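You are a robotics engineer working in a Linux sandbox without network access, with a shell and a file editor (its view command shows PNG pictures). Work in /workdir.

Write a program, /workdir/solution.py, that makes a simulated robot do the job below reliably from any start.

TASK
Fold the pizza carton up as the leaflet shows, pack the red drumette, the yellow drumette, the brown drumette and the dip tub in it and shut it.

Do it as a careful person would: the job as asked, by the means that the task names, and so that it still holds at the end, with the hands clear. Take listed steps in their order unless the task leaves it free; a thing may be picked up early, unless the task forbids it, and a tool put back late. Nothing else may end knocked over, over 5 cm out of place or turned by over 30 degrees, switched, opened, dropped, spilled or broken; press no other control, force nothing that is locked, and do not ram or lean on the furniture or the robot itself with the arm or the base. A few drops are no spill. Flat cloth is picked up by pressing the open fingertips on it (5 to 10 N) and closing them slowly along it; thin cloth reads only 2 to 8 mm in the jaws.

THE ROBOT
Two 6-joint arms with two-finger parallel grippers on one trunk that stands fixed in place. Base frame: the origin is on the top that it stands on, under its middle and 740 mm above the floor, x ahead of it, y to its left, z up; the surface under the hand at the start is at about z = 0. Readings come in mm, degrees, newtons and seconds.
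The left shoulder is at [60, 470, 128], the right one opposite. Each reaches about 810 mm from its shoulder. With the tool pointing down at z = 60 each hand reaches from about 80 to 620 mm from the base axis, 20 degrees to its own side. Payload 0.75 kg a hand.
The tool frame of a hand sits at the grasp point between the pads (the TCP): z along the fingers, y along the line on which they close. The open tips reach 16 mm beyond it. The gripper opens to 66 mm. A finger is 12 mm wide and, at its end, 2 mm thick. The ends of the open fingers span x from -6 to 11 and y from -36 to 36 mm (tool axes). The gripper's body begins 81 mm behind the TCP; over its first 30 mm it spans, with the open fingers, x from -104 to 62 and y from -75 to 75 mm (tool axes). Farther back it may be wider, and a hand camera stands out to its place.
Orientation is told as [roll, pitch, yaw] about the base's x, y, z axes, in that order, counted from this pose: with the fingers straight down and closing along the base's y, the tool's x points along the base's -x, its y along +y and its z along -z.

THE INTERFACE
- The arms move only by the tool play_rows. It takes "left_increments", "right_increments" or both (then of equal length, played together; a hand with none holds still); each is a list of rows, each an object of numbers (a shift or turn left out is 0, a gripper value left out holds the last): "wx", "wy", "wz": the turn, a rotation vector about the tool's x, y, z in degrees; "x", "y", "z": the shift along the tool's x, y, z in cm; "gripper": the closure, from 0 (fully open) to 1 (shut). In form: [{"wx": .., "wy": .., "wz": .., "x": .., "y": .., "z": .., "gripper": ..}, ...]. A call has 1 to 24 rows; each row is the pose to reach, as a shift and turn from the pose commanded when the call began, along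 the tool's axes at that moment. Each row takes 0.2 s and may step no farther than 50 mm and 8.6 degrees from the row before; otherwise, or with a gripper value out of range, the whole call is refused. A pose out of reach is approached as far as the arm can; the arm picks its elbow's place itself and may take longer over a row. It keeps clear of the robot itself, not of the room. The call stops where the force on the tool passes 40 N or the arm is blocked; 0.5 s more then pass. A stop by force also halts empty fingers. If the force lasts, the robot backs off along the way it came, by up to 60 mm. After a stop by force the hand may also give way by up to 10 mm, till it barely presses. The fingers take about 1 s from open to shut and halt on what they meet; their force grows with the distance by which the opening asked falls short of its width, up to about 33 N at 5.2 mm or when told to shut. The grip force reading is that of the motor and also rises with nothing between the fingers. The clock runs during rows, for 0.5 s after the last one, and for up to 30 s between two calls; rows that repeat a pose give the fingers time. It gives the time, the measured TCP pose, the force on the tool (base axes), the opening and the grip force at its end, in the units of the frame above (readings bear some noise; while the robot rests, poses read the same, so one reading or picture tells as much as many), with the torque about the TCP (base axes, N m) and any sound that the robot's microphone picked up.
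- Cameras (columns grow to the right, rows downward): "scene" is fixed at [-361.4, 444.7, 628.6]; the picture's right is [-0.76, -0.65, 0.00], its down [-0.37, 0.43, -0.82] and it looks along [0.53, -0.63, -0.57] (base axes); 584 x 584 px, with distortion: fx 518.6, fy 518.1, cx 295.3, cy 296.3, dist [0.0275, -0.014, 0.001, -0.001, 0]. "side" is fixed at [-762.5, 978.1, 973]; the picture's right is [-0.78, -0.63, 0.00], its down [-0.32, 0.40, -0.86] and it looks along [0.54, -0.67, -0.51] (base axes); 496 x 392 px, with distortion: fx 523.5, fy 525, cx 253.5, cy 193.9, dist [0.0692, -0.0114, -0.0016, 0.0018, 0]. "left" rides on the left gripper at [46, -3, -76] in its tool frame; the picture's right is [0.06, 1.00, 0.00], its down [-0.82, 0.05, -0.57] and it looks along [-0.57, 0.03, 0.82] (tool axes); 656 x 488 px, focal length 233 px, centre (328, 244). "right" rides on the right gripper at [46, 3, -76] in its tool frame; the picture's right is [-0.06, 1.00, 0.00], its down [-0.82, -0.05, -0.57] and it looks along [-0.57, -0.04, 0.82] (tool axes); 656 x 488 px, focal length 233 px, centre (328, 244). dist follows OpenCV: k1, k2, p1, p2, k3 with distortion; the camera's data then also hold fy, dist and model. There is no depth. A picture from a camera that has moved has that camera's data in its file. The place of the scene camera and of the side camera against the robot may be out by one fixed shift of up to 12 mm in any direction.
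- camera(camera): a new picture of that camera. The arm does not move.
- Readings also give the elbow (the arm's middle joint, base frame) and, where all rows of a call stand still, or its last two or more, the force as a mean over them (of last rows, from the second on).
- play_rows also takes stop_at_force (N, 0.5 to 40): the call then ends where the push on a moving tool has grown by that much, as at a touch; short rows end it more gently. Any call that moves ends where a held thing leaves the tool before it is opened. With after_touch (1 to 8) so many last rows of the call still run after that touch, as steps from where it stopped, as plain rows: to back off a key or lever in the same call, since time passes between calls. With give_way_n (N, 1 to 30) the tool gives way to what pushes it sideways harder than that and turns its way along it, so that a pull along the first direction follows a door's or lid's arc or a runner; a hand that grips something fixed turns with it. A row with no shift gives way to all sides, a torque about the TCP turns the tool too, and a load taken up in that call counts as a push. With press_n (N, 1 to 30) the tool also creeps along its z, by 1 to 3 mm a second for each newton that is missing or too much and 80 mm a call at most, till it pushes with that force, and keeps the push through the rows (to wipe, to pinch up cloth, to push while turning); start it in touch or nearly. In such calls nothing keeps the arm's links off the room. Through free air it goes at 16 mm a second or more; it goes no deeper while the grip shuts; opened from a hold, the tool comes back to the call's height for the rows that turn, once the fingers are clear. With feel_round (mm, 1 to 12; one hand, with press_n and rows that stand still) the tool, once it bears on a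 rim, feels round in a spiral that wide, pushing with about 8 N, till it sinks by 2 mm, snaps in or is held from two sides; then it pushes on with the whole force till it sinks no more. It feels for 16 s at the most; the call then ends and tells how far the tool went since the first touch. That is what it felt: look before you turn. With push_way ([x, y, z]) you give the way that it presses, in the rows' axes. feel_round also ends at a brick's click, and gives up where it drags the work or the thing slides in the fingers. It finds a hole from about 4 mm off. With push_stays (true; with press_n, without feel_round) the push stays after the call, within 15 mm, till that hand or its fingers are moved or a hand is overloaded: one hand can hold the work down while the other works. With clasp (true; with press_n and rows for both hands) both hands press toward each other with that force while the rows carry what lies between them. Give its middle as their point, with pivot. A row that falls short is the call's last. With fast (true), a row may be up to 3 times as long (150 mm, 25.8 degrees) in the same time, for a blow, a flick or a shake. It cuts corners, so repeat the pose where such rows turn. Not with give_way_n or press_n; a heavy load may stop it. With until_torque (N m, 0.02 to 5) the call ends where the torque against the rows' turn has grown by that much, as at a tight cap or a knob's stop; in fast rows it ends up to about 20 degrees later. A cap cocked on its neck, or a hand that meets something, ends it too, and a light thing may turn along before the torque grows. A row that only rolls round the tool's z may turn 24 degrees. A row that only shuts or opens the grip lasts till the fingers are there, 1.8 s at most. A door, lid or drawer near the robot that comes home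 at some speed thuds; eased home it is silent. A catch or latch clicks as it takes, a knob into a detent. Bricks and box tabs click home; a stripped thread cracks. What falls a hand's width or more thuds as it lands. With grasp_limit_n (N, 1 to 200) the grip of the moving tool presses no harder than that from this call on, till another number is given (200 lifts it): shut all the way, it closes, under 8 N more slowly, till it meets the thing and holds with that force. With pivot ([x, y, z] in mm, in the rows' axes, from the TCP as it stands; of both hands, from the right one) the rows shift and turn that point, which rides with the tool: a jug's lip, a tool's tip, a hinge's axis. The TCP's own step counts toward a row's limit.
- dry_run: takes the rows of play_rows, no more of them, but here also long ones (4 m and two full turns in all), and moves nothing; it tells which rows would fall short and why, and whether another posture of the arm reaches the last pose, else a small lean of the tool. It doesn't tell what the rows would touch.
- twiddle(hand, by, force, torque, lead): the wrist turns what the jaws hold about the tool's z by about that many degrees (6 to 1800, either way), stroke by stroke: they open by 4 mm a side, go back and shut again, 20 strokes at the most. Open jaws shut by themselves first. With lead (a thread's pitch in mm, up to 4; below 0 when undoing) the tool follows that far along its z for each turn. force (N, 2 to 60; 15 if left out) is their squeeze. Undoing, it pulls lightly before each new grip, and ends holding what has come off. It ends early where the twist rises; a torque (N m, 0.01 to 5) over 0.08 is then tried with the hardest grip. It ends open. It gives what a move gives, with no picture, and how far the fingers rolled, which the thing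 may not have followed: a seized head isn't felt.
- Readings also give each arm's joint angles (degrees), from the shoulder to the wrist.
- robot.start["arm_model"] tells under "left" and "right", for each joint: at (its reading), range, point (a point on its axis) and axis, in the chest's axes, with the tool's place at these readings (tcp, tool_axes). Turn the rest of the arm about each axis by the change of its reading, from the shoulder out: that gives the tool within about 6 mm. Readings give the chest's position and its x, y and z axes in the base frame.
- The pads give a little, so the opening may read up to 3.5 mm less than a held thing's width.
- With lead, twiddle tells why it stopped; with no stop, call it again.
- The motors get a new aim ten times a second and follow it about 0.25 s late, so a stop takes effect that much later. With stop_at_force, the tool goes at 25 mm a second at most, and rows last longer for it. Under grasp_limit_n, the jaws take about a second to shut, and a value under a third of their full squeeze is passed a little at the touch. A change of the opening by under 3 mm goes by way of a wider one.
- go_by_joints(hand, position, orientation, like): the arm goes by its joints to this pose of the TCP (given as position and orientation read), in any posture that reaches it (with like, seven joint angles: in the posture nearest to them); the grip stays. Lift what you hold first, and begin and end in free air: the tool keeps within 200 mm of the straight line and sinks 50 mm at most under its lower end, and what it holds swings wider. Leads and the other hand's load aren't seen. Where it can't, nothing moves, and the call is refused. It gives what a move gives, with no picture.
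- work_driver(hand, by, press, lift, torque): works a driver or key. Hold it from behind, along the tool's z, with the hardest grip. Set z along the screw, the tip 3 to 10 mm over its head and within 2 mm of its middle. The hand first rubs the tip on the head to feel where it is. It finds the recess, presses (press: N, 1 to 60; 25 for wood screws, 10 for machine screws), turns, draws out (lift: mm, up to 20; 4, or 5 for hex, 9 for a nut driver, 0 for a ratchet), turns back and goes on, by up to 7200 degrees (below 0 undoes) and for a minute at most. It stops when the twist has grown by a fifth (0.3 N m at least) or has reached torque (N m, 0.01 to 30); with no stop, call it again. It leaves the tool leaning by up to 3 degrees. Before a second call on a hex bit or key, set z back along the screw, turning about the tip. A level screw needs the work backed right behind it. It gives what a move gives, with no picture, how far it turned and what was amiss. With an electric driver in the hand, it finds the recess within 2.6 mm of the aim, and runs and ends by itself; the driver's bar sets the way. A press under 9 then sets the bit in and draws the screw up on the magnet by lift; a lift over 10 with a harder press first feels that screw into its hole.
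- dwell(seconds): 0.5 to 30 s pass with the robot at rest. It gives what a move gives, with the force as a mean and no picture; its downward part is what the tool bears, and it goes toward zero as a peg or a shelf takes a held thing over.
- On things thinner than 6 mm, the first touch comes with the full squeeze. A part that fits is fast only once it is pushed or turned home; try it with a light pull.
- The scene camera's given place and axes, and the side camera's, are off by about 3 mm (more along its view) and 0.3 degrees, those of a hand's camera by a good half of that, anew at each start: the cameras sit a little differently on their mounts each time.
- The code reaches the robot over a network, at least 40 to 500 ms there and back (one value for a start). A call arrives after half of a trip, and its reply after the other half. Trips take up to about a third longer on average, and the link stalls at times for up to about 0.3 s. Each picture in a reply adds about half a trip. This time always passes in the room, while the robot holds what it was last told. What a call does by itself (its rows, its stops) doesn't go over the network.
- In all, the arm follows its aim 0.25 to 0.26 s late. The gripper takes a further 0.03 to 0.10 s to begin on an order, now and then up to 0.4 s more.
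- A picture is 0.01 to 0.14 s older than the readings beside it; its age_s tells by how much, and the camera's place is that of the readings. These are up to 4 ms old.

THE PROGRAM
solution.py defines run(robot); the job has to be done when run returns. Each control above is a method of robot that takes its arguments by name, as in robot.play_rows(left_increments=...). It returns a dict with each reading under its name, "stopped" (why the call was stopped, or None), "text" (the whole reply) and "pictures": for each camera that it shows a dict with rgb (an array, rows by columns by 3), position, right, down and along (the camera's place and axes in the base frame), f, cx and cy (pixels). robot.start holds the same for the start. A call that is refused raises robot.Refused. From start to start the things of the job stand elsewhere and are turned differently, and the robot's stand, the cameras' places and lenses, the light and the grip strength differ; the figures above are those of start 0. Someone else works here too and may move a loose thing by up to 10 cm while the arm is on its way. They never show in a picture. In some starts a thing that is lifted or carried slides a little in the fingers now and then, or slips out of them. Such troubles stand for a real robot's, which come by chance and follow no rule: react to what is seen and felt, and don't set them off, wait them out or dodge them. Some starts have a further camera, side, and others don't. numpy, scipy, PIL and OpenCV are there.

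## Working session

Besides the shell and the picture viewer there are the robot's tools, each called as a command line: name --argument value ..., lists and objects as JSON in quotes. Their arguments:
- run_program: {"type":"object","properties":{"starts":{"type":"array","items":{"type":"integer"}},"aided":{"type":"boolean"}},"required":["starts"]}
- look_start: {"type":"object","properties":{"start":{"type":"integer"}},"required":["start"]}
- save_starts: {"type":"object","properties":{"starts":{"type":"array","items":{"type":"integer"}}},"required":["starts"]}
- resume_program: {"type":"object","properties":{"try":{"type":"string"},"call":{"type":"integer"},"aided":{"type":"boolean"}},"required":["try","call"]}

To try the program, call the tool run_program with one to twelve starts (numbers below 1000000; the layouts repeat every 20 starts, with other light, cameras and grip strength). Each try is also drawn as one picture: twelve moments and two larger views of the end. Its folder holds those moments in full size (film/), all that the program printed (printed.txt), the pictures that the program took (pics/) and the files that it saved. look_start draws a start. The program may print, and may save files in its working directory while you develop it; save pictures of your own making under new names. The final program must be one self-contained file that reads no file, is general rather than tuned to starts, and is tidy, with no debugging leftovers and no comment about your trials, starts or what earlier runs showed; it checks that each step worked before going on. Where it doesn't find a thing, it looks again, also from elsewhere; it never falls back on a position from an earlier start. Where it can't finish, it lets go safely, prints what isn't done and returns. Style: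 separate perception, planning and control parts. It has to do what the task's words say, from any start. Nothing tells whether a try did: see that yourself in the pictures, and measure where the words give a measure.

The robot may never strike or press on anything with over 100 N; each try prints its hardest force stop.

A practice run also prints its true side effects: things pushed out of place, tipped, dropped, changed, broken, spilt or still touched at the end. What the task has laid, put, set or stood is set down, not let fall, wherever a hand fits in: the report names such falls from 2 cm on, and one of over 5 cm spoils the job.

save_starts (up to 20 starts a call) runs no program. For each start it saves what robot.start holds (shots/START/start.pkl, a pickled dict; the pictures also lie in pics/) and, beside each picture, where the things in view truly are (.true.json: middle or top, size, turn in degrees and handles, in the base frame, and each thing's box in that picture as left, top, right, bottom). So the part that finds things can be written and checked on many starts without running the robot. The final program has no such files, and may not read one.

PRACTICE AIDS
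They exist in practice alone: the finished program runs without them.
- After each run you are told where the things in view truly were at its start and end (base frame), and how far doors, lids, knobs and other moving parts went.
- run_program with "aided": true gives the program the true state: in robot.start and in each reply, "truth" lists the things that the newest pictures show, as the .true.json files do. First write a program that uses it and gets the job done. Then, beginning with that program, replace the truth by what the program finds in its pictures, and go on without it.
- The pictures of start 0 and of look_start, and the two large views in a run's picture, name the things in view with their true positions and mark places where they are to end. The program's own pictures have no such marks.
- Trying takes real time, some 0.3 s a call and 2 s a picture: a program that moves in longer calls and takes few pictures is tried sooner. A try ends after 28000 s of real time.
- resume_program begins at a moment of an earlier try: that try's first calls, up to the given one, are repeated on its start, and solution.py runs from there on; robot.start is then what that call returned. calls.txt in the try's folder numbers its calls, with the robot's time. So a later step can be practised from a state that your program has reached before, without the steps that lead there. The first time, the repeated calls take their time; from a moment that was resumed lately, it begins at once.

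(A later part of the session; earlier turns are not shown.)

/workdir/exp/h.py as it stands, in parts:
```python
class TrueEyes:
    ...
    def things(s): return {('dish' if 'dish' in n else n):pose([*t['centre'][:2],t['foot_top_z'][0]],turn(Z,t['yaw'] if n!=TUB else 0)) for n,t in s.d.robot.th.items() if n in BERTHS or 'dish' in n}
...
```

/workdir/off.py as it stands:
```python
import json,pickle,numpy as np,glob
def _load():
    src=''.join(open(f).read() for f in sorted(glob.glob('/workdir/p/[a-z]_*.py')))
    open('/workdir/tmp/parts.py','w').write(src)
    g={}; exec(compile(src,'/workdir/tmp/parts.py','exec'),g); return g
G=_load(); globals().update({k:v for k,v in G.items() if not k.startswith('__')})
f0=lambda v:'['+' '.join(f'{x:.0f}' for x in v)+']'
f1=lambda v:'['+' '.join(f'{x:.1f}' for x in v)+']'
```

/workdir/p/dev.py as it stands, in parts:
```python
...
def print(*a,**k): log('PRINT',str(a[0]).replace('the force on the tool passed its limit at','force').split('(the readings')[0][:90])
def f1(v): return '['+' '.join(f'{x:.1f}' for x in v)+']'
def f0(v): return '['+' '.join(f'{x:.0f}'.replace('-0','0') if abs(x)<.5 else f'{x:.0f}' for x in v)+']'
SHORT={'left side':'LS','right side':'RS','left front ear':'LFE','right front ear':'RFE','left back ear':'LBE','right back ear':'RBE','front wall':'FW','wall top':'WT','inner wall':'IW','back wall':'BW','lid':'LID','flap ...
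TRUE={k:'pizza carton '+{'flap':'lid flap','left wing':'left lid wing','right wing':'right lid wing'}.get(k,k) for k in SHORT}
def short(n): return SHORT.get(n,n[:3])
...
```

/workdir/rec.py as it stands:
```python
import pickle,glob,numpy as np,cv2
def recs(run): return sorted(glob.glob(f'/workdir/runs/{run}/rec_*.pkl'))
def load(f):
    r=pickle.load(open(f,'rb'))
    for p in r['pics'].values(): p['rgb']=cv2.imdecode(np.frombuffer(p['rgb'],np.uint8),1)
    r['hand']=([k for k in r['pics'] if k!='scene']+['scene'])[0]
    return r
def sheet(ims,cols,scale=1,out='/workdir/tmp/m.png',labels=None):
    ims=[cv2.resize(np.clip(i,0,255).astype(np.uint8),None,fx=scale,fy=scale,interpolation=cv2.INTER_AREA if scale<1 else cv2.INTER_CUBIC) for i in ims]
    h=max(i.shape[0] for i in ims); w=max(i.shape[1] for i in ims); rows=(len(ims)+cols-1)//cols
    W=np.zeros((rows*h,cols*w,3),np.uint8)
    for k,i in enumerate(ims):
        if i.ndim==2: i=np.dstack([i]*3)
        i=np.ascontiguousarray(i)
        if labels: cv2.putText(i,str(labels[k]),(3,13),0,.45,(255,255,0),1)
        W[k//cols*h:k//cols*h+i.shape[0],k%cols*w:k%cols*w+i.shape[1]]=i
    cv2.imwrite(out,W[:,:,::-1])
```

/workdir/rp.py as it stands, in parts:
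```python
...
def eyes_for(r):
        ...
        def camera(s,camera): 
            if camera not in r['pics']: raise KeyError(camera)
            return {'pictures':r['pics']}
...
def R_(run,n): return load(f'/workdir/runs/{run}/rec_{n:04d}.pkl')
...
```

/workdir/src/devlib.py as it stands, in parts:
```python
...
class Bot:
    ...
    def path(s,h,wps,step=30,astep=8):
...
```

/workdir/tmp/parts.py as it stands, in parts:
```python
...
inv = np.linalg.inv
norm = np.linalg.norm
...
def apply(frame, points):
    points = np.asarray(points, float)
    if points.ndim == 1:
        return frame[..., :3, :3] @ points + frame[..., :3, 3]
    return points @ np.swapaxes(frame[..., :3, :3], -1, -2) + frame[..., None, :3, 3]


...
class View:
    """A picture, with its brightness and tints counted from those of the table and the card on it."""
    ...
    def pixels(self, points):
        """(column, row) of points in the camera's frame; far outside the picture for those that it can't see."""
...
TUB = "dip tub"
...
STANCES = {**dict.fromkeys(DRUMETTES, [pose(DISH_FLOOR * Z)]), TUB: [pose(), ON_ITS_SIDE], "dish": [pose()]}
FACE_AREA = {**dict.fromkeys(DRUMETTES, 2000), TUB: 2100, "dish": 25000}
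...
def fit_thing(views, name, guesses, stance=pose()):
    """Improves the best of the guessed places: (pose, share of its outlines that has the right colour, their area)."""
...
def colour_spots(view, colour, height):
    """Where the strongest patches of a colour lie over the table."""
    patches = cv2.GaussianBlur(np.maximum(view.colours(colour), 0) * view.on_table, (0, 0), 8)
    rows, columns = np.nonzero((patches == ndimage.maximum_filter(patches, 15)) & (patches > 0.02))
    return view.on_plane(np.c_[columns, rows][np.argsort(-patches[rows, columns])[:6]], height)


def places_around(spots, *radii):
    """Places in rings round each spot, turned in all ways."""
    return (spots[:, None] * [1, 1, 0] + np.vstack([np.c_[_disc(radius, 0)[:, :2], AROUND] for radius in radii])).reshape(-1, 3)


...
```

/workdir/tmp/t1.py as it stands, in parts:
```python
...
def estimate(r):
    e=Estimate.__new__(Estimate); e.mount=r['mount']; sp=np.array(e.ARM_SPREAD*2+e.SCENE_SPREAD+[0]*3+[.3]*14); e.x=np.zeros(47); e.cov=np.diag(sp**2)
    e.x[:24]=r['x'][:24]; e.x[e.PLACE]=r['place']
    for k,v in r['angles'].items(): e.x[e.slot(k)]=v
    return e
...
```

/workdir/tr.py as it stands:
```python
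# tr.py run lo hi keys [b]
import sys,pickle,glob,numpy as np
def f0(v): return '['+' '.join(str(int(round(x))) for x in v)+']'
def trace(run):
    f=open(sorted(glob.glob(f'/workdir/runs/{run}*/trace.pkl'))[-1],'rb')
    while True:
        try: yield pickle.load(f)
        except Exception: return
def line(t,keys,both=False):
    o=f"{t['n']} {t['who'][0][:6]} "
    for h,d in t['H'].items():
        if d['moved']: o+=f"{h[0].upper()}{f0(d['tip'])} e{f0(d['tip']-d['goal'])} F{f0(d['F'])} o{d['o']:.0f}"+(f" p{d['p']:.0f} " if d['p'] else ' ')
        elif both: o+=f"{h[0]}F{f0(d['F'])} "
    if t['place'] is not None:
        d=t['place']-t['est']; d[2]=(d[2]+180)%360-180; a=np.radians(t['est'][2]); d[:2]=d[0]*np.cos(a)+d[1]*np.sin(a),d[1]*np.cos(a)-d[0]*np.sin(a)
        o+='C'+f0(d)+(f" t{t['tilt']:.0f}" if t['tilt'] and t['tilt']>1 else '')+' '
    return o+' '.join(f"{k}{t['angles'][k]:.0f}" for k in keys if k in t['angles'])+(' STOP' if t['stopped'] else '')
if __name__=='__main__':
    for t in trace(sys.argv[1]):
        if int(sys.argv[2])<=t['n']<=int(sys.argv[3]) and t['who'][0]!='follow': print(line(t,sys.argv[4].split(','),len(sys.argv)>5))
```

```bash
cd /workdir; for d in runs/101_*; do echo $d; cat $d/log.txt | sed -E 's/[0-9]+ (dip|red|yel|bro|dis)(\[[^]]*\])?; //g'; echo; done
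```

```text
runs/101_start63
lea dip red[-11 -3 24] bro dis yel; >[210 -205 180]; r[-1,20]; 62 RS10; 76 RS26; 88 RS39; 99 RS72; r[1,20]; 114 LS14; 126 LS28; 138 LS39; 148 LS68; >[210 -190 135]; l[0,20]LS; 167 RFE77; r[-90,0]RS; 175 RS81; 180 RS72 LFE74; l[-1,42,58]RS 0.54; 189 RS91; 198 FW45 WT27(21)? RS73; >[195 -175 130] 0.65; 201 WT27(21)?; l[1,1]LS 0.64; 214 LS86 LFE73(87); 235 FW91 WT80? IW99? RS87 RFE90? LFE90?; rNone; 246 WT70? IW92?; 256 WT63?; ! 264 click, click; 273 WT90; >[285 -115 130]; l[-90,20]LS; 293 RBE87; r[-90,0]RS; 306 LBE87; r[-1,0]; 324 RW12; 337 RW24; 351 RW37; 362 RW67; 377 RW95; r[1,0]; ! 393 row 1 (row 1: the arm would meet the robot's body; short by 3.0 mm and; >[300 -130 150]; r[1,25]; 415 LW11; 428 LW27; 441 LW38; 450 LW67; 464 LW94; >[300 -115 175]; r[1,0]; 486 FL12; 499 FL29; 512 FL61; 522 FL40; >[300 -115 175]; r[1,50]res; 545 BW8; 553 FL36(54); 560 FL45; 568 FL46(54); 575 BW29 RBE79(86); r[0]; 587 RBE79(86); 599 RBE79(86); l[0]; 612 RBE79(86); r[40,180,25,130]; 641 BW92 LID66(52) FL85(74); PRINT lid: stopped in row 11 (left hand): force 40 N ; 650 BW86(60) LID70(40) FL81(61) err[-4 -14 0] q0.9; r[40,0,18,90]; 655 err[-3 -10 0] q0.7; 667 BW32 FL88(47)? surprise[8 39 -3] 36s; >[240 -130 170]; PRINT lid: the carton isn't seen; 684 BW53? LID56(117)? FL45(61)? RBE85(172) RW97(109) surprise[-48 -36 3] q0.6; 688 LID42(117) FL42(61)? RBE85(172) RW99(109) LBE74(172) LW84(109) q0.7 33s; r[40,90,25,130] 0.56; PRINT lid: the carton isn't seen; 706 BW95 LID42(117)? FL42(61)? RBE85(172) RW100(109) q0.6 29s; 710 BW92(48) LID87(117) FL43(61)? RBE77(172) RW96(109) LBE69(172) LW82(109) q0.7; done ['LID'] 711 1898s cpu 431; 
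runs/101_start66
lea dip red[-1 -11 -5] yel[-2 2 -6] bro dis; r[1,20] 0.44; >[45 -160 163]; r[1,-20]; 102 LS14; 114 LS29; r[1,-50]; r[1,-20]; >[135 65 163]; l[-1,50]; 158 LS71; >[195 110 110]; l[1,20]; 181 RS11; 194 RS27; 212 RS36; 221 RS69; l[-90,0]LS; 234 RFE72; l[90,20]LS; 248 LFE73; l[1,42,58]LS; 256 LS89; 265 FW48 WT20? LS70; >[195 50 95]; l[-1,1]LS; 284 LS88 LFE82; ! 296 click, click; 301 FW88 WT90 IW90 RS89 RFE90 LFE91; lNone; l[-90,0]FW; 325 RBE85; r[-90,20]RS 0.56; 339 LBE86; >[195 50 30]; l[-1,0]; 377 RW24; 389 RW38; 400 RW67; 415 RW93; >[180 50 -5]; l[1,0]; 437 LW9; 451 LW24; 465 LW50; 474 LW69; 489 LW94; l[-1,45]; 507 FL10; l[1,0] 0.31; 522 FL31; 534 FL43; >[210 65 -30]; l[-1,-50]res; 557 BW28; >[405 95 -30]; lleftside; l[0]; l[60]; >[345 80 -20] 0.38; 667 RBE92(86); 669 RBE92(86); 674 RBE92(86); 690 LFE82(90); 693 LFE90; 698 RBE85; 706 LFE81(90); 709 LFE90; PRINT lid: the carton doesn't come to where it is needed; l[-40,90,18,90] 0.38; 736 BW88 LID63 FL52 RW88(94); 750 LID79(92) FL84; >[360 65 -30]; PRINT lid: there is no room for it; 753 LID74(92); PRINT lid: there is no room for it; 756 LID83(92) FL92; PRINT lid: there is no room for it; 759 LID92 FL69(88)?; done ['LID'] 762 1677s cpu 205; 
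runs/101_start72
lea dip[-5 0 0] red[-2 -6 -6] yel[-2 -4 7] bro[-2 -5 -2] dis; >[135 -220 160]; r[-1,20]; 65 RS9; 77 RS26; 89 RS38; 99 RS69; >[165 -190 140]; r[1,20]; 124 LS14; 138 LS29; 151 LS41; 160 LS67; l[45,0]LS; 172 RFE71; >[165 -145 130]; r[-90,0]RS; 193 LFE71; l[-1,0,58]LS; 201 LS93; 210 FW51 WT13 LS54(61); >[135 -160 205]; 213 RS60; >[240 -160 150]; 226 RS69 LS61; l[1,1]LS; 233 LS87 LFE73(87); ! 245 click, click; 250 FW90 WT90 IW90 RS89 RFE90 LFE90; rNone; >[240 -115 180]; r[-90,0]FW; 279 RBE81; r[90,0]FW; 293 RBE90; r[-90,0]RS; 307 LBE86; r[1,0]; 326 LW11; 339 LW26; 352 LW38; 363 LW71; 378 LW94; >[240 -85 180]; r[1,0]; 405 FL14; 418 FL29; 431 FL41; PRINT right wing: standing the tub up: no success in 3 tries; PRINT right wing: standing the tub up: no success in 3 tries; PRINT right wing: standing the tub up: no success in 3 tries; PRINT right wing: standing the tub up: no success in 3 tries; PRINT right wing: standing the tub up: no success in 3 tries; PRINT right wing: standing the tub up: no success in 3 tries; PRINT right wing: standing the tub up: no success in 3 tries; PRINT right wing: standing the tub up: no success in 3 tries; PRINT right wing: standing the tub up: no success in 3 tries; PRINT right wing: standing the tub up: no success in 3 tries; PRINT right wing: standing the tub up: no success in 3 tries; PRINT right wing: standing the tub up: no success in 3 tries; PRINT right wing: standing the tub up: no success in 3 tries; PRINT right wing: standing the tub up: no success in 3 tries; END right wing: no success in 14 tries; done ['FL'] 459 913s cpu 71; 
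runs/101_start73
lea dip red yel[-1 -12 7] bro[-1 -11 -5] dis[-3 -7 1]; >[60 -160 183]; r[1,-20]; 59 LS9; 72 LS26; 84 LS37; 94 LS69; >[90 155 140]; l[1,-20]; PRINT right side: stopped in row 3 (left hand): force 40 N ; 118 RS9; l[-1,-20]; 133 RS27; 145 RS39; l[-1,20]; 154 RS66; l[0,20]LS; 168 LFE75; l[0,0]LS; 181 RFE71; l[-1,42,58]LS; 189 LS88; 198 FW49 WT28 LS68; >[90 95 140]; l[1,1]LS 0.69; 216 WT30(22) LS87 LFE73(87); ! 229 click, click; 234 FW89 WT90 IW90 RS90 RFE90 LFE90; lNone; >[120 170 135]; r[-90,0]RS; 265 LBE87; >[120 170 95]; l[-90,0]LS; 288 RBE84; >[120 185 -55]; l[1,25]; 316 RW9?; 318 RW17(10); 343 RW33; 352 RW68; 367 RW95; >[120 215 -50]; l[1,-25]; ! 378 row 6 (row 6: the arm would meet the robot's body; short by 4.0 mm and; PRINT left wing: the left hand finds nothing to rest on; l[-1,-25]; PRINT left wing: stopped in row 5 (left hand): force 40 N ; >[120 170 -55]; l[1,0]; PRINT left wing: stopped in row 5 (left hand): force 40 N ; l[-1,0]; PRINT left wing: stopped in row 5 (left hand): force 40 N ; l[-1,25]; ! 435 row 7 (row 7: the arm would meet the robot's body; short by 3.0 mm and; PRINT left wing: the left hand finds nothing to rest on; >[120 185 -70]; l[1,25]; >[120 230 -65]; 482 LW8; l[1,0]; 501 LW24; 514 LW34; 523 LW68; 539 LW93; l[-1,0]; 556 FL9?; 572 FL26; 584 FL38; >[135 125 -25]; l[-1,-50]res; 608 BW29; >[105 140 -35]; l[0]; r[0]; l[0]; >[135 140 -30]; l[40,90,25,130]; 689 BW88 LID60 FL48?; 701 LID90 FL57(88) RBE81(90); done ['LID'] 704 1298s cpu 105; 
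runs/101_start77
lea[5 0 0] dip red[0 -5 -2] yel bro dis; r[1,20]; 37 LS12; 50 LS27; 62 LS39; 72 LS71; >[180 -190 185]; r[-1,20]; 90 RS9; 102 RS27; 116 RS37; 126 RS68; l[90,20]RS; 149 LFE70; >[225 -190 175]; l[90,20]LS; 169 RFE70; l[-1,42,58]LS; 178 LS91; 187 FW51 WT20 LS71; >[285 -130 175]; l[1,1]LS; 203 LS91 LFE74(87); ! 213 click, click; 218 FW89 WT90 IW90 RS92 RFE90 LFE90; PRINT tabs: standing the tub up: no success in 3 tries; PRINT tabs: standing the tub up: no success in 3 tries; PRINT tabs: standing the tub up: no success in 3 tries; PRINT tabs: standing the tub up: no success in 3 tries; PRINT tabs: standing the tub up: no success in 3 tries; END tabs: no success in 5 tries; done ['IW'] 235 492s cpu 51; 
runs/101_start82
lea[4 -4 0] dip red[-2 -7 1] yel[0 -10 -2] bro[-4 -8 2] dis[0 -9 0]; r[1,20]; 45 LS11; 57 LS27; 69 LS38; 79 LS69; >[195 -205 180]; r[-1,20]; 106 RS13; 118 RS29; 132 RS39; 141 RS69; >[195 -175 180]; l[45,20]RS; 160 LFE72; >[195 -160 160]; l[90,0]LS; 175 LS77?; 180 RFE70 LS67?; l[-1,42,58]LS; 189 LS87; 198 FW44 WT27(15)? LS65; >[210 -160 140]; 203 WT27(15)?; 208 WT24(15)?; l[1,1]LS; 211 WT25(15)?; 216 LS87 LFE70(88); ! 228 click, click; 233 FW91 WT90 IW90 RS89 RFE90 LFE90; rNone; >[210 -85 155]; r[0,0]FW; 266 RBE85; r[-90,0]RS; 279 LBE86; r[1,25]; 295 LW2(11)?; 297 LW12; r[1,0]; 309 LW28; 322 LW36; 333 LW68; PRINT left wing: stopped in row 10 (right hand): force 43 N ; 349 LW80; >[210 -70 175]; r[1,-25]; 372 LW96; r[-1,0]; 385 RW12; 399 RW28; 411 RW38; 420 RW70; 434 RW94; >[240 -70 180]; r[1,0]; 456 FL8; 468 FL23; 480 FL37; r[1,50]res 0.67; 497 BW30; >[225 -40 180]; l[0]; r[-40,0,18,90]; 566 BW93 LID57 FL58(49) q0.9; 578 BW85 LID79(92) FL92 q0.9 73s; 583 LID93; 595 q1.0 48s; done ['LID'] 598 1409s cpu 225; 
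runs/101_start85
lea dip red yel bro dis; r[-1,-20] 0.63; 47 RS9; 59 RS26; 71 RS38; 81 RS70; >[150 -205 145]; r[1,20]; 106 LS14; 118 LS30; 131 LS41; 141 LS65; >[150 -175 145]; l[45,0]LS; 155 LS73?; 160 RFE75; >[120 -175 165]; 163 LS66; l[-45,20]RS; 181 LFE69; l[-1,42,58]LS; 191 LS92; 200 FW46 WT23(15) LS61(67); >[135 -160 205]; 204 WT23(15); 209 WT22(15); l[-1,-1]RS 0.53; 211 WT22(15); 216 RS87 RFE72(86); ! 228 click, click; 233 FW90 WT90 IW90 RFE90 LS88 LFE90; rNone; r[0,0]FW; 257 RBE84; r[-45,0]FW; 271 LBE86; >[210 -145 185]; r[1,25]; 295 LW10; 308 LW26; 320 LW40; >[210 -145 185]; r[1,25]; 337 LW69; 351 LW95; >[240 -145 185]; r[1,0]; 371 FL14; 386 FL26; 398 FL38; >[255 -100 180]; r[1,-25]; 422 RW11; r[-1,0]; 435 RW25; 449 RW39; 458 FL46(39) RW68; 460 FL46(39); 472 RW95; >[285 -115 175]; r[1,50]res; 493 BW29 FL37; r[0] 0.56; l[0] 0.56; >[255 -115 180]; r[40,180,25,130]; 556 FL45; 564 BW89 LID61 FL55; 576 LID86 FL88? RBE83(90) 67s; done ['LID'] 578 1361s cpu 160; 
runs/101_start87
lea dip red[-3 -1 4] yel bro dis; >[150 -205 176]; 43 surprise[-29 4 -5]; >[150 -205 170]; r[-1,20]; 70 RS8; 82 RS27; 92 RS45; 103 RS72; r[1,20]; 117 LS12; 129 LS27; 142 LS39; 153 LS68; >[150 -175 145]; l[90,0]LS; 172 RFE70; >[195 -175 145]; r[-90,0]RS; 193 LFE73; l[-1,42,58]RS; 202 RS90; 211 FW45 WT27? RS72; >[225 -130 145]; l[1,1]LS; 227 LS87 LFE74(87); ! 238 click, click; 243 FW89 WT89 IW89 RS91 RFE90 LFE90; rNone; >[240 -115 180]; r[-90,0]FW; 273 RBE83; r[-90,0]RS; 286 LBE83; >[240 -70 180]; r[-1,0]; r[-1,-25]; r[-1,0]; 349 RW11; r[1,-25]; 363 RW27; r[1,0]; 374 RW34; >[255 -70 165]; r[-1,25]; 392 RW70; 407 RW94; r[1,0]; r[1,-25]; 440 LW21; 454 LW32; 464 LW68; 479 LW93; >[255 -70 175]; r[1,0]; 503 FL12; 518 FL26; 530 FL35; >[240 -70 180]; r[1,50]res; 554 BW29; l[0]; r[40,180,25,130]; 618 BW90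 LID55 FL52?; 630 BW97(90) LID60(90) FL95 LBE83(90) 43s; r[-40,0,18,90]; 634 BW88 LID91 FL87; 646 LBE78(90); done ['LID'] 649 1431s cpu 168; 
runs/101_start89
lea dip[-6 -4 0] red[-10 -1 -2] yel[-7 -12 4] bro[-7 -1 -2] dis@[398 -72 -86]; r[1,20]; 46 LS10; 58 LS26; 70 LS34; 80 LS68; >[150 110 120]; l[1,-20]; PRINT right side: stopped in row 3 (left hand): force 40 N ; 103 RS8; >[195 95 120]; l[1,20]; 123 RS26; 137 RS38; 147 RS69; l[-90,0]LS; 160 RFE74; r[45,20]RS 0.69; 174 LFE74; l[1,42,58]LS; 183 LS89; 192 FW48 WT23 LS68; >[225 140 40]; r[-1,-1]RS; 208 RS89 RFE75(87); ! 219 click, click; 224 FW89 WT90 IW90 RFE90 LS88 LFE90; lNone; l[90,0]LS; 250 RBE87; >[225 125 0]; l[-90,0]FW; 268 LW8(1); 273 LBE87; >[225 95 10]; l[-1,0]; l[-1,-25]; 317 RW21; 331 RW35; 342 RW69; 358 RW93; >[195 95 -35]; l[1,0]; PRINT left wing: stopped in row 5 (left hand): force 40 N ; 378 LW-0; l[-1,0]; PRINT left wing: stopped in row 5 (left hand): force 42 N ; l[1,-25]; PRINT left wing: stopped in row 5 (left hand): force 41 N ; >[195 140 -35]; l[1,25]; ! 409 row 6 (row 6: the arm would meet the robot's body; short by 5.0 mm and; PRINT left wing: the left hand finds nothing to rest on; l[-1,-25]; ! 429 row 7 (row 7: the arm would meet the robot's body; short by 4.0 mm and; PRINT left wing: the left hand finds nothing to rest on; l[-1,25]; ! 449 row 6 (row 6: the arm would meet the robot's body; short by 4.0 mm and; ! 451 row 2 (row 2: the arm would meet the robot's body; short by 4.0 mm and; PRINT left wing: the left hand finds nothing to rest on; >[240 140 -40]; l[1,0]; 484 LW9; 496 LW26; 509 LW38; >[240 125 -40]; l[1,0]; 527 LW67; 541 LW93; l[-1,0]; 571 FL13; 583 FL25; 595 FL36; l[-1,-50]res 0.58; 612 BW29; r[0]; l[0]; l[40,90,25,130] 0.67; 681 BW88 LID62 FL48?; 693 LID70 FL18(29)? RBE83(89); >[210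 95 -55]; 697 WT81 LID79 FL33; 707 WT90 LID51(62) FL84(38); 720 LID64 FL49(-31) RW83(90) 35s; >[240 95 -60]; 724 LID77 FL86(-37) RW84(90) surprise[-25 -3 2]; 732 LID68 FL87(-35) LW85(91) surprise[-35 -8 7]; 744 BW92(84) LID59(67) FL92(-44) LBE82(89); >[180 80 -15]; ! 749 the held thing left the tool; the commanded pose is now the measured o; PRINT lid: the carton isn't seen; PRINT lid: the carton is nowhere to be seen; PRINT lid: the carton is nowhere to be seen; PRINT lid: the carton is nowhere to be seen; END lid: no way to go on; done ['dip'] 1035 2833s cpu 498; 
runs/101_start90
lea dip[-4 5 0] red[-2 0 -5] yel bro dis; >[135 -190 149]; r[-1,20]; 58 RS10; 72 RS25; 84 RS37; 95 RS69; r[1,20]; 111 LS12; 123 LS28; 135 LS44(56); 138 LS44(56); 147 LS70; >[150 -175 145]; l[90,0]LS; 166 RFE69; >[150 -160 160]; l[-45,20]RS; 187 LFE72; l[-1,42,58]LS; 197 LS91; 206 FW48 WT38(16) LS64; >[255 -145 160]; 211 WT38(16); 216 WT40(16); l[1,1]LS; 219 WT40(16); 224 WT41(16) LS89 LFE73(88); ! 234 click, click; 239 FW89 WT90 IW90 RS91 RFE90 LFE90; rNone; >[255 -115 180]; r[90,0]FW; 271 RBE85; r[-90,0]RS; 285 LBE85; PRINT left wing: standing the tub up: no success in 3 tries; 288 LW-9?; 291 LW1; PRINT left wing: standing the tub up: no success in 3 tries; PRINT left wing: standing the tub up: no success in 3 tries; PRINT left wing: standing the tub up: no success in 3 tries; PRINT left wing: standing the tub up: no success in 3 tries; PRINT left wing: standing the tub up: no success in 3 tries; PRINT left wing: standing the tub up: no success in 3 tries; PRINT left wing: standing the tub up: no success in 3 tries; PRINT left wing: standing the tub up: no success in 3 tries; PRINT left wing: standing the tub up: no success in 3 tries; PRINT left wing: standing the tub up: no success in 3 tries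; PRINT left wing: standing the tub up: no success in 3 tries; PRINT left wing: standing the tub up: no success in 3 tries; PRINT left wing: standing the tub up: no success in 3 tries; END left wing: no success in 14 tries; done ['LBE'] 317 603s cpu 67; 
```

```bash
cd /workdir && cat p/c_v_things.py; for s in 72 77 90; do grep -oE '[0-9]+ dip[^;]*;' runs/101_start$s/log.txt | tr '\n' ' '; echo; done; cat rp.py; cat vw.py
```

```text
# ======================================================================================
# Perception: the loose things, from their outlines and colours
# ======================================================================================

TUB = "dip tub"
DRUMETTES = ("red drumette", "yellow drumette", "brown drumette")
DISH_FLOOR = 4.0
LEAFLET_SIZE, LEAFLET_RIDGE = (420, 193, 265), 55.0
AROUND = np.arange(0, 360, 22.5)


def _club(*sections):
    return np.vstack([np.c_[np.full(len(AROUND), x), radius * cos(AROUND), 14 + 0.77 * radius * sin(AROUND)] for x, radius in sections])


def _disc(radius, *heights):
    return np.vstack([np.c_[radius * cos(AROUND), radius * sin(AROUND), np.full(len(AROUND), z)] for z in heights])


def _corners(xs, ys, z):
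    return np.array(list(itertools.product(xs, ys, [z])), float)


# Each thing as convex parts in its own frame, with their colours; a later part covers an earlier one.
SHAPES = {name: [(_club((-41, 3), (-38, 10), (-32, 15.5), (-22, 18), (-10, 16.5), (19, 7.5)), name),
                 (_club((15, 7), (34, 8.2), (40.5, 5.5)), name)] for name in DRUMETTES}
SHAPES[TUB] = [(np.vstack([_disc(19.5, 0), _disc(24, 28)]), "grey"), (_disc(26, 28, 33), "blue"), (_disc(20.5, 33), "white")]
SHAPES["dish"] = [(np.vstack([_disc(14, 11) + corner for corner in _corners((-48.5, 48.5), (-86, 86), 0)]), "dish")]
SHAPES["leaflet"] = [(_corners((-210, 210), (-96, 96), 5), "leaflet"),
                     (np.vstack([_corners((-210, 210), [-96], 0), _corners((-210, 210), [LEAFLET_RIDGE], 265)]), "leaflet")]
ON_ITS_SIDE = pose((16, 0, 19), turn(Z, 180) @ turn(Y, 77))
STANCES = {**dict.fromkeys(DRUMETTES, [pose(DISH_FLOOR * Z)]), TUB: [pose(), ON_ITS_SIDE], "dish": [pose()]}
FACE_AREA = {**dict.fromkeys(DRUMETTES, 2000), TUB: 2100, "dish": 25000}


def colour_map(view, colour):
    """1 where a pixel has a colour, -1 where it hasn't, 0 where that can't be told."""
    def above(layer, level, width):
        return np.clip((layer - level) / width, -1, 1)

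    light, red, yellow = view.light, view.redness, view.warmth - view.redness
    if colour in ("dish", "leaflet"):
        pale = ndimage.binary_fill_holes(~view.brown & ~view.robot)
        for name in DRUMETTES if colour == "dish" else ():
            pale |= view.colours(name) > 0
        return np.where(pale, view.on_table, -1.0 * view.brown)
    match = np.min({
        "red drumette": lambda: [above(red, 0.62, 0.12)],
        "yellow drumette": lambda: [above(yellow, 0.45, 0.1), above(light, -1.3, 0.2)],
        "brown drumette": lambda: [above(red - np.maximum(yellow, 0), 0.13, 0.08), above(-red, -0.72, 0.1), above(-light, 0.45, 0.15),
                                   above(light, -2.2, 0.2)],
        "blue": lambda: [above(-red, 0.28, 0.06), above(light, -1.4, 0.2)],
        "grey": lambda: [above(-view.warmth, 0.14, 0.08), above(red, -0.28, 0.06), above(light, -1.2, 0.2)],
        "white": lambda: [above(-view.warmth, 0.25, 0.08), above(light, -0.3, 0.15)],
    }[colour](), 0)
    return np.where(view.robot & (match < 0), 0, match) * {"blue": 1.5, "grey": 0.2}.get(colour, 1)


def thing_scores(views, name, poses):
    """For each pose of a thing: the sum of the right colours within its outlines, and the most that it could be."""
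    sums = np.zeros((2, len(poses)))
    for view in views:
        frames, shrink = inv(view.camera()) @ poses, 3 if name == "leaflet" else 1
        points = [apply(frames, part) for part, _ in SHAPES[name]]
        maps = [view.colours(colour)[shrink // 2::shrink, shrink // 2::shrink] for _, colour in SHAPES[name]]
        outlines = [(view.pixels(np.maximum(part, [-np.inf, -np.inf, 16])) + 0.5) / shrink - 0.5 for part in points]
        every, from_below = np.concatenate(outlines, 1), inv(frames)[:, 2, 3] < 33
        lows, highs = (np.clip(corner, 0, maps[0].shape[::-1]).astype(int) for corner in (every.min(1), every.max(1) + 2))
        for i in np.nonzero((highs > lows).all(1) & (points[0][..., 2].max(1) > 40))[0]:
            window = np.s_[lows[i, 1]:highs[i, 1], lows[i, 0]:highs[i, 0]]
            labels = np.zeros(maps[0][window].shape, np.uint8)
            parts = list(enumerate(outlines, 1))
            for label, outline in parts[1::-1] if from_below[i] else parts:
                cv2.fillConvexPoly(labels, cv2.convexHull((8 * (outline[i] - lows[i])).astype(np.int32)), label, shift=3)
            for label, colours in enumerate(maps, 1):
                values = colours[window][labels == label]
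                sums[:, i] += values.sum(), np.abs(values).sum()
    return sums


def fit_thing(views, name, guesses, stance=pose()):
    """Improves the best of the guessed places: (pose, share of its outlines that has the right colour, their area)."""
    def poses(places):
        return flat_pose(places) @ stance

    def scores(places):
        return thing_scores(views, name, poses(places))

    free = [1, 1, name != TUB or stance[2, 2] < 1]  # an upright tub looks the same however it is turned
    ways = np.vstack([np.zeros(3), np.eye(3), -np.eye(3)]) * free * [1, 1, {"leaflet": 0.4, "dish": 0.7}.get(name, 2)]
    fits, guesses = [], guesses[np.argsort(-scores(guesses)[0])]
    for place in np.vstack([guesses[:3], guesses[cos(guesses[:, 2] - guesses[0, 2]) < -0.5][:2]]) * free:
        step = 16.0 if name in ("leaflet", "dish") else 6.0
        while step > 0.5:
            best = scores(place + step * ways)[0].argmax()
            place, step = place + step * ways[best], step if best else step / 2
        fits.append(place)
    sums = scores(np.array(fits))
    best = sums[0].argmax()
    return poses(fits[best]), 0.5 + 0.5 * sums[0, best] / max(sums[1, best], 1), sums[1, best]


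def colour_spots(view, colour, height):
    """Where the strongest patches of a colour lie over the table."""
    patches = cv2.GaussianBlur(np.maximum(view.colours(colour), 0) * view.on_table, (0, 0), 8)
    rows, columns = np.nonzero((patches == ndimage.maximum_filter(patches, 15)) & (patches > 0.02))
    return view.on_plane(np.c_[columns, rows][np.argsort(-patches[rows, columns])[:6]], height)


def places_around(spots, *radii):
    """Places in rings round each spot, turned in all ways."""
    return (spots[:, None] * [1, 1, 0] + np.vstack([np.c_[_disc(radius, 0)[:, :2], AROUND] for radius in radii])).reshape(-1, 3)


def sight_thing(views, name, spots):
    """The best sighting of a small thing or of the dish, near these spots or wherever its colour shows; or None."""
    sightings = []
    for view in views:
        guesses = [*spots] if name == "dish" else [*spots, *colour_spots(view, *(("blue", 33) if name == TUB else (name, 18)))]
        for rank, stance in enumerate(STANCES[name] if guesses else []):
            found, share, area = fit_thing([view], name, places_around(np.array(guesses), *((-10, 2, 14, 26) if rank else [14])), stance)
            full = FACE_AREA[name] * (view.picture["f"] / norm(view.camera()[:3, 3] - found[:3, 3])) ** 2
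            if share > {"dish": 0.8, TUB: 0.7}.get(name, 0.6) and area > max(0.25 * full, 60):
                sightings.append(((share - 0.5) * area * 0.85 ** rank, found))
    return max(sightings, key=lambda sighting: sighting[0])[1] if sightings else None


def leaflet_places():
    """Places all over the table at which the leaflet shows its face to the robot."""
    places = np.array(list(itertools.product(range(100, 700, 50), range(-500, 501, 50), range(0, 360, 15))), float)
    return places[cos(places[:, 2] + 90 - atan2(places[:, 1], places[:, 0])) > 0.2]


def blank_places(view, count):
    """The places at which the flat blank's outline best parts card from wood, which is redder."""
    cell, pad = 8.0, 46
    x, y = (np.arange(low - pad * cell, high + pad * cell, cell) for low, high in TABLE.T)
    points = np.stack(np.meshgrid(x, y, [CARD], indexing="ij"), -1).reshape(-1, 3)
    brown = view.brown.astype(np.float32)
    smooth = cv2.GaussianBlur(np.dstack([view.layers[..., 1] * brown, brown]), (0, 0), 2.0)
    tint, cover = sample(smooth, view.pixels(apply(inv(view.camera()), points))).reshape(len(x), len(y), 2).transpose(2, 0, 1)
    tint = sliding_window_view(np.where(cover > 0.8, tint, np.nan), (len(x) - 2 * pad, len(y) - 2 * pad))
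    outer = panel_at(MARK_MIDDLE[:, :2] - 11 * MARK_INWARD[:, :2]) < 0
    yaws, scores = np.arange(0, 360, 3), []
    for yaw in yaws:
        inside, outside = (np.rint(apply(flat_pose([0, 0, yaw]), (MARK_MIDDLE + far * MARK_INWARD)[outer]) / cell).astype(int).T + pad for far in (10, -10))
        scores.append(np.nansum(np.tanh((tint[outside[0], outside[1]] - tint[inside[0], inside[1]]) / 0.025), 0))
    scores = np.array(scores)
    peaks = np.argwhere(scores == ndimage.maximum_filter(scores, 7, mode="wrap"))
    turns, rows, columns = peaks[np.argsort(-scores[tuple(peaks.T)])[:count]].T
    return np.c_[x[rows + pad], y[columns + pad], yaws[turns]]
21 dip[-5 4 0]; 23 dip; 26 dip[-4 5 0]; 28 dip; 35 dip[-4 8 0]; 
128 dip; 130 dip; 137 dip; 
21 dip; 23 dip; 30 dip; 
# replay helper for new-format records
from off import *
from rec import load,recs,sheet
import time
SH={'left side':'LS','right side':'RS','left front ear':'LFE','right front ear':'RFE','left back ear':'LBE','right back ear':'RBE','front wall':'FW','wall top':'WT','inner wall':'IW','back wall':'BW','lid':'LID','flap':'FL','left wing':'LW','right wing':'RW'}
def eyes_for(r):
    est=Estimate.__new__(Estimate); est.mount=r['mount']
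    if r['pre']: est.x,est.cov=r['pre'][0].copy(),r['pre'][1].copy()
    else: est.x=r['x'].copy(); est.cov=np.eye(len(est.x))
    class R:
        start={'pictures':{}}
        def camera(s,camera): 
            if camera not in r['pics']: raise KeyError(camera)
            return {'pictures':r['pics']}
    class Rm:
        def set(*a): pass
    e=Eyes(R(),est,Rm())
    if r['pre']: e.before,e.unsure,e.handled=r['pre'][2],set(r['pre'][3]),r['pre'][4]
    e.things=dict(r['seen']); e.views=[View(k,p,est) for k,p in r['pics'].items()]
    return e
def R_(run,n): return load(f'/workdir/runs/{run}/rec_{n:04d}.pkl')
def say(est,r,x=None):
    x=est.x if x is None else x; d=x[est.PLACE]-r['place']; d[2]=wrap(d[2])
    return f0(d)+' '+' '.join(f"{SH[k]}{a:.0f}"+(f"({r['angles'][k]:.0f})" if k in r['angles'] and abs(r['angles'][k]-a)>6 else '') for k,a in est.angles(x).items() if abs(a)>5 or abs(r['angles'].get(k,0))>5)
# vw.py run n[:cam] ... -> tmp/m.png  (scene pictures are cropped round the carton)
import sys; from rec import *
run=sys.argv[1]; ims=[]; labs=[]
for a in sys.argv[2:]:
    if '_' in a: run=a; continue
    n,_,cam=a.partition(':'); r=load(f'/workdir/runs/{run}/rec_{int(n):04d}.pkl')
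    for k,p in r['pics'].items():
        if cam and k[0]!=cam: continue
        im=p['rgb']
        if k=='scene':
            d=np.array([*r['place'][:2],25])-p['position']; u=p['cx']+p['f']*(d@p['right'])/(d@p['along']); v=p['cy']+p['f']*(d@p['down'])/(d@p['along'])
            u,v=int(np.clip(u-122,0,584-244)),int(np.clip(v-92,0,584-184)); im=cv2.resize(im[v:v+184,u:u+244],(656,488),interpolation=cv2.INTER_CUBIC)
        ims.append(im); labs.append(f'{run[-2:]} {n} {k}')
sheet(ims,3 if len(ims)>4 else 2,0.75,labels=labs)
```

```bash
cd /workdir && cat > tmp/tb.py <<'EOF'
import sys; sys.path.insert(0,'/workdir')
from rp import *
for run,n in (('101_start72',431),('101_start77',218),('101_start90',285)):
    r=R_(run,n); e=eyes_for(r); e.estimate.x=r['x'].copy(); e.views=[View(k,p,e.estimate) for k,p in r['pics'].items()]
    print(run,'seen',f0(e.things[TUB][:3,3]),e.things[TUB][2,2],'true',r['things'][TUB]['centre'])
    for view in e.views:
        guesses=[e.things[TUB][:3,3],*colour_spots(view,'blue',33)]
        for rank,stance in enumerate(STANCES[TUB]):
            found,share,area=fit_thing([view],TUB,places_around(np.array(guesses),*((-10,2,14,26) if rank else [14])),stance)
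            full=FACE_AREA[TUB]*(view.picture['f']/norm(view.camera()[:3,3]-found[:3,3]))**2
            print(' ',view.name,rank,f0(found[:3,3]),f'{share:.2f} {area:.0f} full {full:.0f}',f'{(share-.5)*area*.85**rank:.0f}',f0(view.pixels(apply(inv(view.camera()),found[None,:3,3]))[0]))
EOF
python3 tmp/tb.py; python3 vw.py 101_start72 431:r 101_start77 218:l 101_start90 285:r
```

```text
101_start72 seen [509 -34 0] 1.0 true [506.0, -32.0, 17.0]
  right 0 [474 -79 0] 0.92 187 full 569 79 [595 337]
  right 1 [442 -114 19] 0.82 299 full 726 80 [595 337]
  scene 0 [285 -336 0] 0.35 21 full 219 -3 [305 302]
  scene 1 [276 -353 19] 1.00 15 full 220 6 [311 297]
101_start77 seen [96 126 0] 1.0 true [95.0, 127.0, 17.0]
  left 0 [110 126 0] 0.50 0 full 1388 0 [174 271]
  left 1 [46 292 19] 1.00 375 full 598 159 [64 308]
  scene 0 [96 128 0] 0.70 637 full 568 128 [122 339]
  scene 1 [113 164 19] 0.63 726 full 553 78 [114 318]
101_start90 seen [474 123 0] 1.0 true [476.0, 121.0, 17.0]
  right 0 [488 123 0] 0.50 0 full 664 0 [1251 -133]
  right 1 [480 123 19] 0.50 0 full 703 0 [1460 -206]
  scene 0 [471 122 0] 0.88 76 full 546 29 [55 345]
  scene 1 [443 142 19] 0.96 146 full 576 57 [52 348]
```

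View /workdir/tmp/m.png

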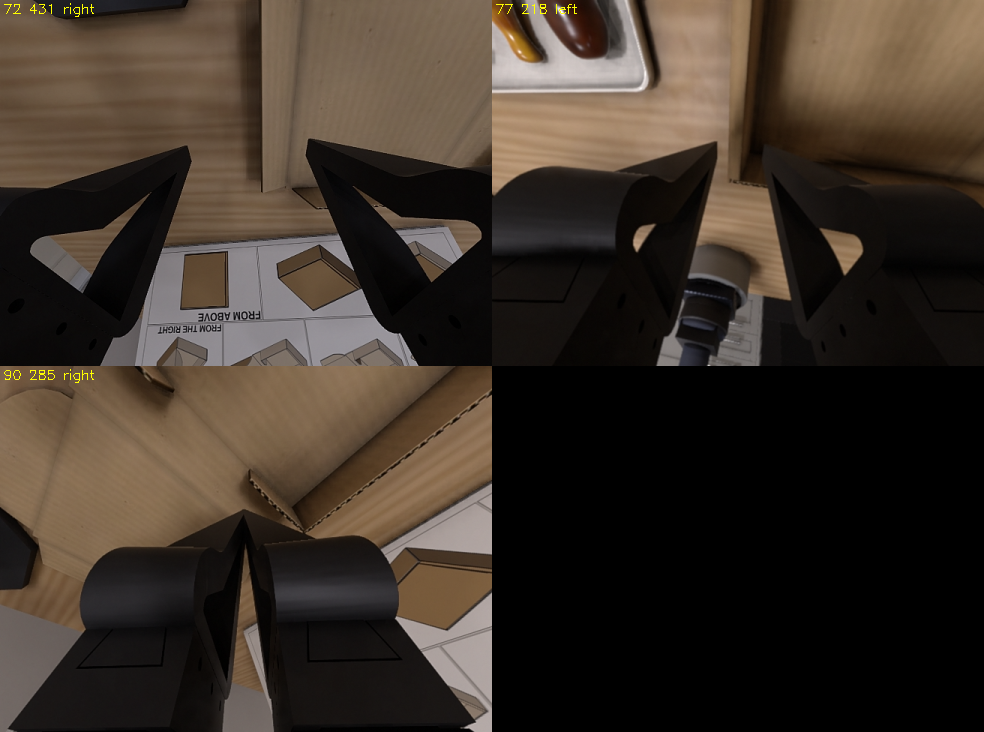

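```bash
cd /workdir && python3 tr.py 101_start63 500 512 FL; echo; python3 tr.py 101_start63 534 575 BW,LID,FL; echo; python3 tr.py 101_start63 626 668 BW,LID,FL,LW,RW b
```

```text
502 land R[0 314 3] e[0 -1 0] F[-1 -2 8] o41 p5 C[-1 -1 0] FL29
503 _meet_ R[0 314 2] e[0 -1 0] F[-2 -2 14] o41 p10 C[-1 0 0] FL29
504 bear R[0 314 2] e[0 -1 0] F[-2 -1 18] o41 p12 C[-1 0 0] FL29
505 _roll_ R[0 312 2] e[0 -1 0] F[-1 1 21] o35 p12 C[-1 0 0] FL30
506 _roll_ R[0 312 7] e[0 3 0] F[1 5 10] o30 p10 C[-1 0 0] FL45
507 _roll_ R[1 311 10] e[1 6 1] F[2 8 16] o29 p15 C[-1 0 0] FL58
508 _roll_ R[1 308 13] e[1 7 1] F[2 9 16] o29 p16 C[-1 0 0] FL71
509 _roll_ R[1 298 13] e[1 2 0] F[1 1 7] o14 p18 C[-1 1 0] FL110
510 _roll_ R[-1 330 74] e[-1 0 -1] F[-5 -2 0] o66 C[1 -8 0] FL62

534 rest_o L[40 12 3] e[0 1 0] F[-2 5 7] o12 p7 C[-1 1 0] BW0
535 bear L[41 11 3] e[1 1 0] F[-3 6 7] o12 p9 C[-1 1 0] BW0
536 bear L[41 11 3] e[1 1 0] F[-5 10 11] o12 p11 C[-1 1 0] BW0
539 raise_ R[-49 160 208] e[1 -80 36] F[3 4 -2] o56 C[0 0 -1] BW4
540 raise_ R[-51 151 208] e[-1 -89 36] F[-4 -3 2] o56 C[1 0 -1] BW4
541 raise_ R[-50 240 171] e[0 0 -2] F[-5 -1 1] o56 C[1 0 -1] BW4
542 rise R[-49 241 221] e[1 1 -1] F[0 0 -2] o56 C[1 0 -1] BW4
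543 let_go L[41 -9 51] e[0 -1 -1] F[-3 7 -1] o26 C[-1 0 -1] BW5
549 land L[41 10 3] e[1 0 0] F[-2 0 10] o12 p5 C[-1 2 0] BW5
550 rest_o L[41 10 3] e[1 0 0] F[-1 0 14] o12 p7 C[-1 2 0] BW5
551 bear L[41 10 3] e[1 0 0] F[1 -5 10] o12 p5 C[-1 2 0] BW5
554 raise_ R[-49 159 208] e[1 -82 37] F[4 3 -3] o56 C[0 2 0] BW8
555 raise_ R[-50 151 210] e[0 -89 39] F[-4 -3 2] o56 C[0 2 0] BW8
556 raise_ R[-51 239 169] e[-1 -1 -2] F[-5 -1 2] o56 C[0 2 0] BW8
557 rise R[-51 241 220] e[-1 0 -1] F[-1 -1 -3] o56 C[0 2 0] BW8
558 let_go L[43 -7 49] e[1 1 -3] F[-3 8 -2] o26 C[0 2 0] BW8
564 land L[42 12 4] e[2 2 1] F[-2 1 15] o12 p5 C[-1 2 0] BW8
565 rest_o L[42 12 3] e[2 2 0] F[-2 2 14] o12 p7 C[-1 2 0] BW8
566 bear L[42 12 3] e[2 2 0] F[0 1 10] o12 p4 C[-1 2 0] BW8
569 raise_ R[-50 156 206] e[0 -81 30] F[3 4 -1] o56 C[1 2 0] BW51 LID12 FL60
570 raise_ R[-49 150 207] e[1 -87 31] F[-4 -3 4] o56 C[1 2 0] BW56 LID5 FL75
571 raise_ R[-49 237 176] e[1 -1 1] F[-5 -2 0] o56 C[1 2 0] BW30 FL54
572 rise R[-49 239 225] e[1 2 -1] F[-1 -1 -3] o56 C[1 2 0] BW30 FL54
573 let_go L[42 -8 50] e[0 0 -1] F[-4 7 -1] o26 C[-1 2 0] BW30 FL54

627 put L[25 57 18] e[1 2 0] F[-1 1 4] o49 rF[-1 0 0] C[0 2 0] BW29
628 put L[26 55 90] e[2 0 -1] F[0 0 -2] o57 rF[-1 1 1] C[0 2 0] BW29 RW95
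633 land L[39 -84 51] e[-1 -1 -1] F[2 -2 13] o2 p5 rF[0 1 0] C[0 2 0] 
634 bear L[39 -84 52] e[-1 0 -1] F[-1 -1 11] o3 p7 rF[0 1 -1] C[0 2 0] 
635 bear L[39 -85 52] e[-1 -1 -1] F[-2 0 15] o2 p10 rF[0 0 -1] C[0 2 0] 
637 _swing lF[-2 3 15] R[-52 57 227] e[0 138 107] F[3 5 -2] o0 C[0 2 0] LID8 FL64 LW95
638 _swing lF[-2 2 13] R[-52 -83 123] e[0 -1 3] F[-2 -1 3] o0 C[0 2 0] LID52 FL72 LW95 RW95
639 _swing L[40 -71 152] e[0 -2 1] F[2 -5 -1] o46 rF[-2 -1 3] C[1 1 0] LID52 FL74 LW95 RW95
642 _swing L[39 -63 126] e[-1 -1 3] F[0 -2 5] o46 rF[-1 0 1] C[-3 5 1] LID64 FL60 LW94 RW95
643 shut lF[-1 -2 3] R[41 108 74] e[1 0 -1] F[-4 -3 0] o0 C[-2 7 1] BW83 LID65 FL59 RW95
644 shut lF[3 -14 10] R[40 101 30] e[0 8 0] F[8 21 11] o0 C[-4 6 1] BW86 LID62 FL75 RW95
645 _tuck_ L[35 -58 110] e[-5 -9 23] F[-2 3 -1] o42 rF[-1 -2 0] C[-7 -4 -1] BW75 LID42 FL62 RW95 STOP
646 free_h lF[-2 4 -1] R[32 113 52] e[-1 12 -1] F[0 0 -4] o26 C[-8 -14 -1] BW65 LID39 RW95
647 rise lF[-3 4 -1] R[32 113 107] e[-1 12 -1] F[1 0 -3] o26 C[-8 -14 -1] BW60 LID40 FL61 RW95
658 shut lF[0 0 1] R[37 106 31] e[-3 13 1] F[3 3 1] o0 C[-3 -19 -2] BW38 LID76 RW95
659 _tuck_ L[40 -50 78] e[0 0 0] F[3 -5 0] o46 rF[1 3 0] C[-3 -19 -2] BW39 LID75 RW95
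660 _tuck_ L[41 -36 78] e[1 0 0] F[3 -5 -1] o46 rF[1 3 1] C[-3 -19 -2] BW40 LID74 RW95
661 _tuck_ L[41 -37 77] e[1 1 0] F[-1 2 2] o46 rF[1 3 2] C[-3 -19 -2] BW40 LID74 RW95
662 _tuck_ L[40 -42 64] e[0 -1 0] F[3 -5 -1] o40 rF[2 3 0] C[-3 -19 -2] BW40 LID74 RW95
663 shut L[41 -69 50] e[1 -2 -8] F[2 -7 -1] o40 p6 rF[1 3 0] C[-3 -19 -2] BW40 LID74 RW95
664 rise L[40 -67 126] e[0 -1 -1] F[4 -7 -2] o40 rF[0 1 2] C[-5 -41 -4] BW42 LID60 FL34 RW95
665 shut lF[4 -7 -2] R[38 120 75] e[-2 12 0] F[0 -1 -3] o0 C[-5 -42 -4] BW34 LID60 FL47 LW95 RW95
```

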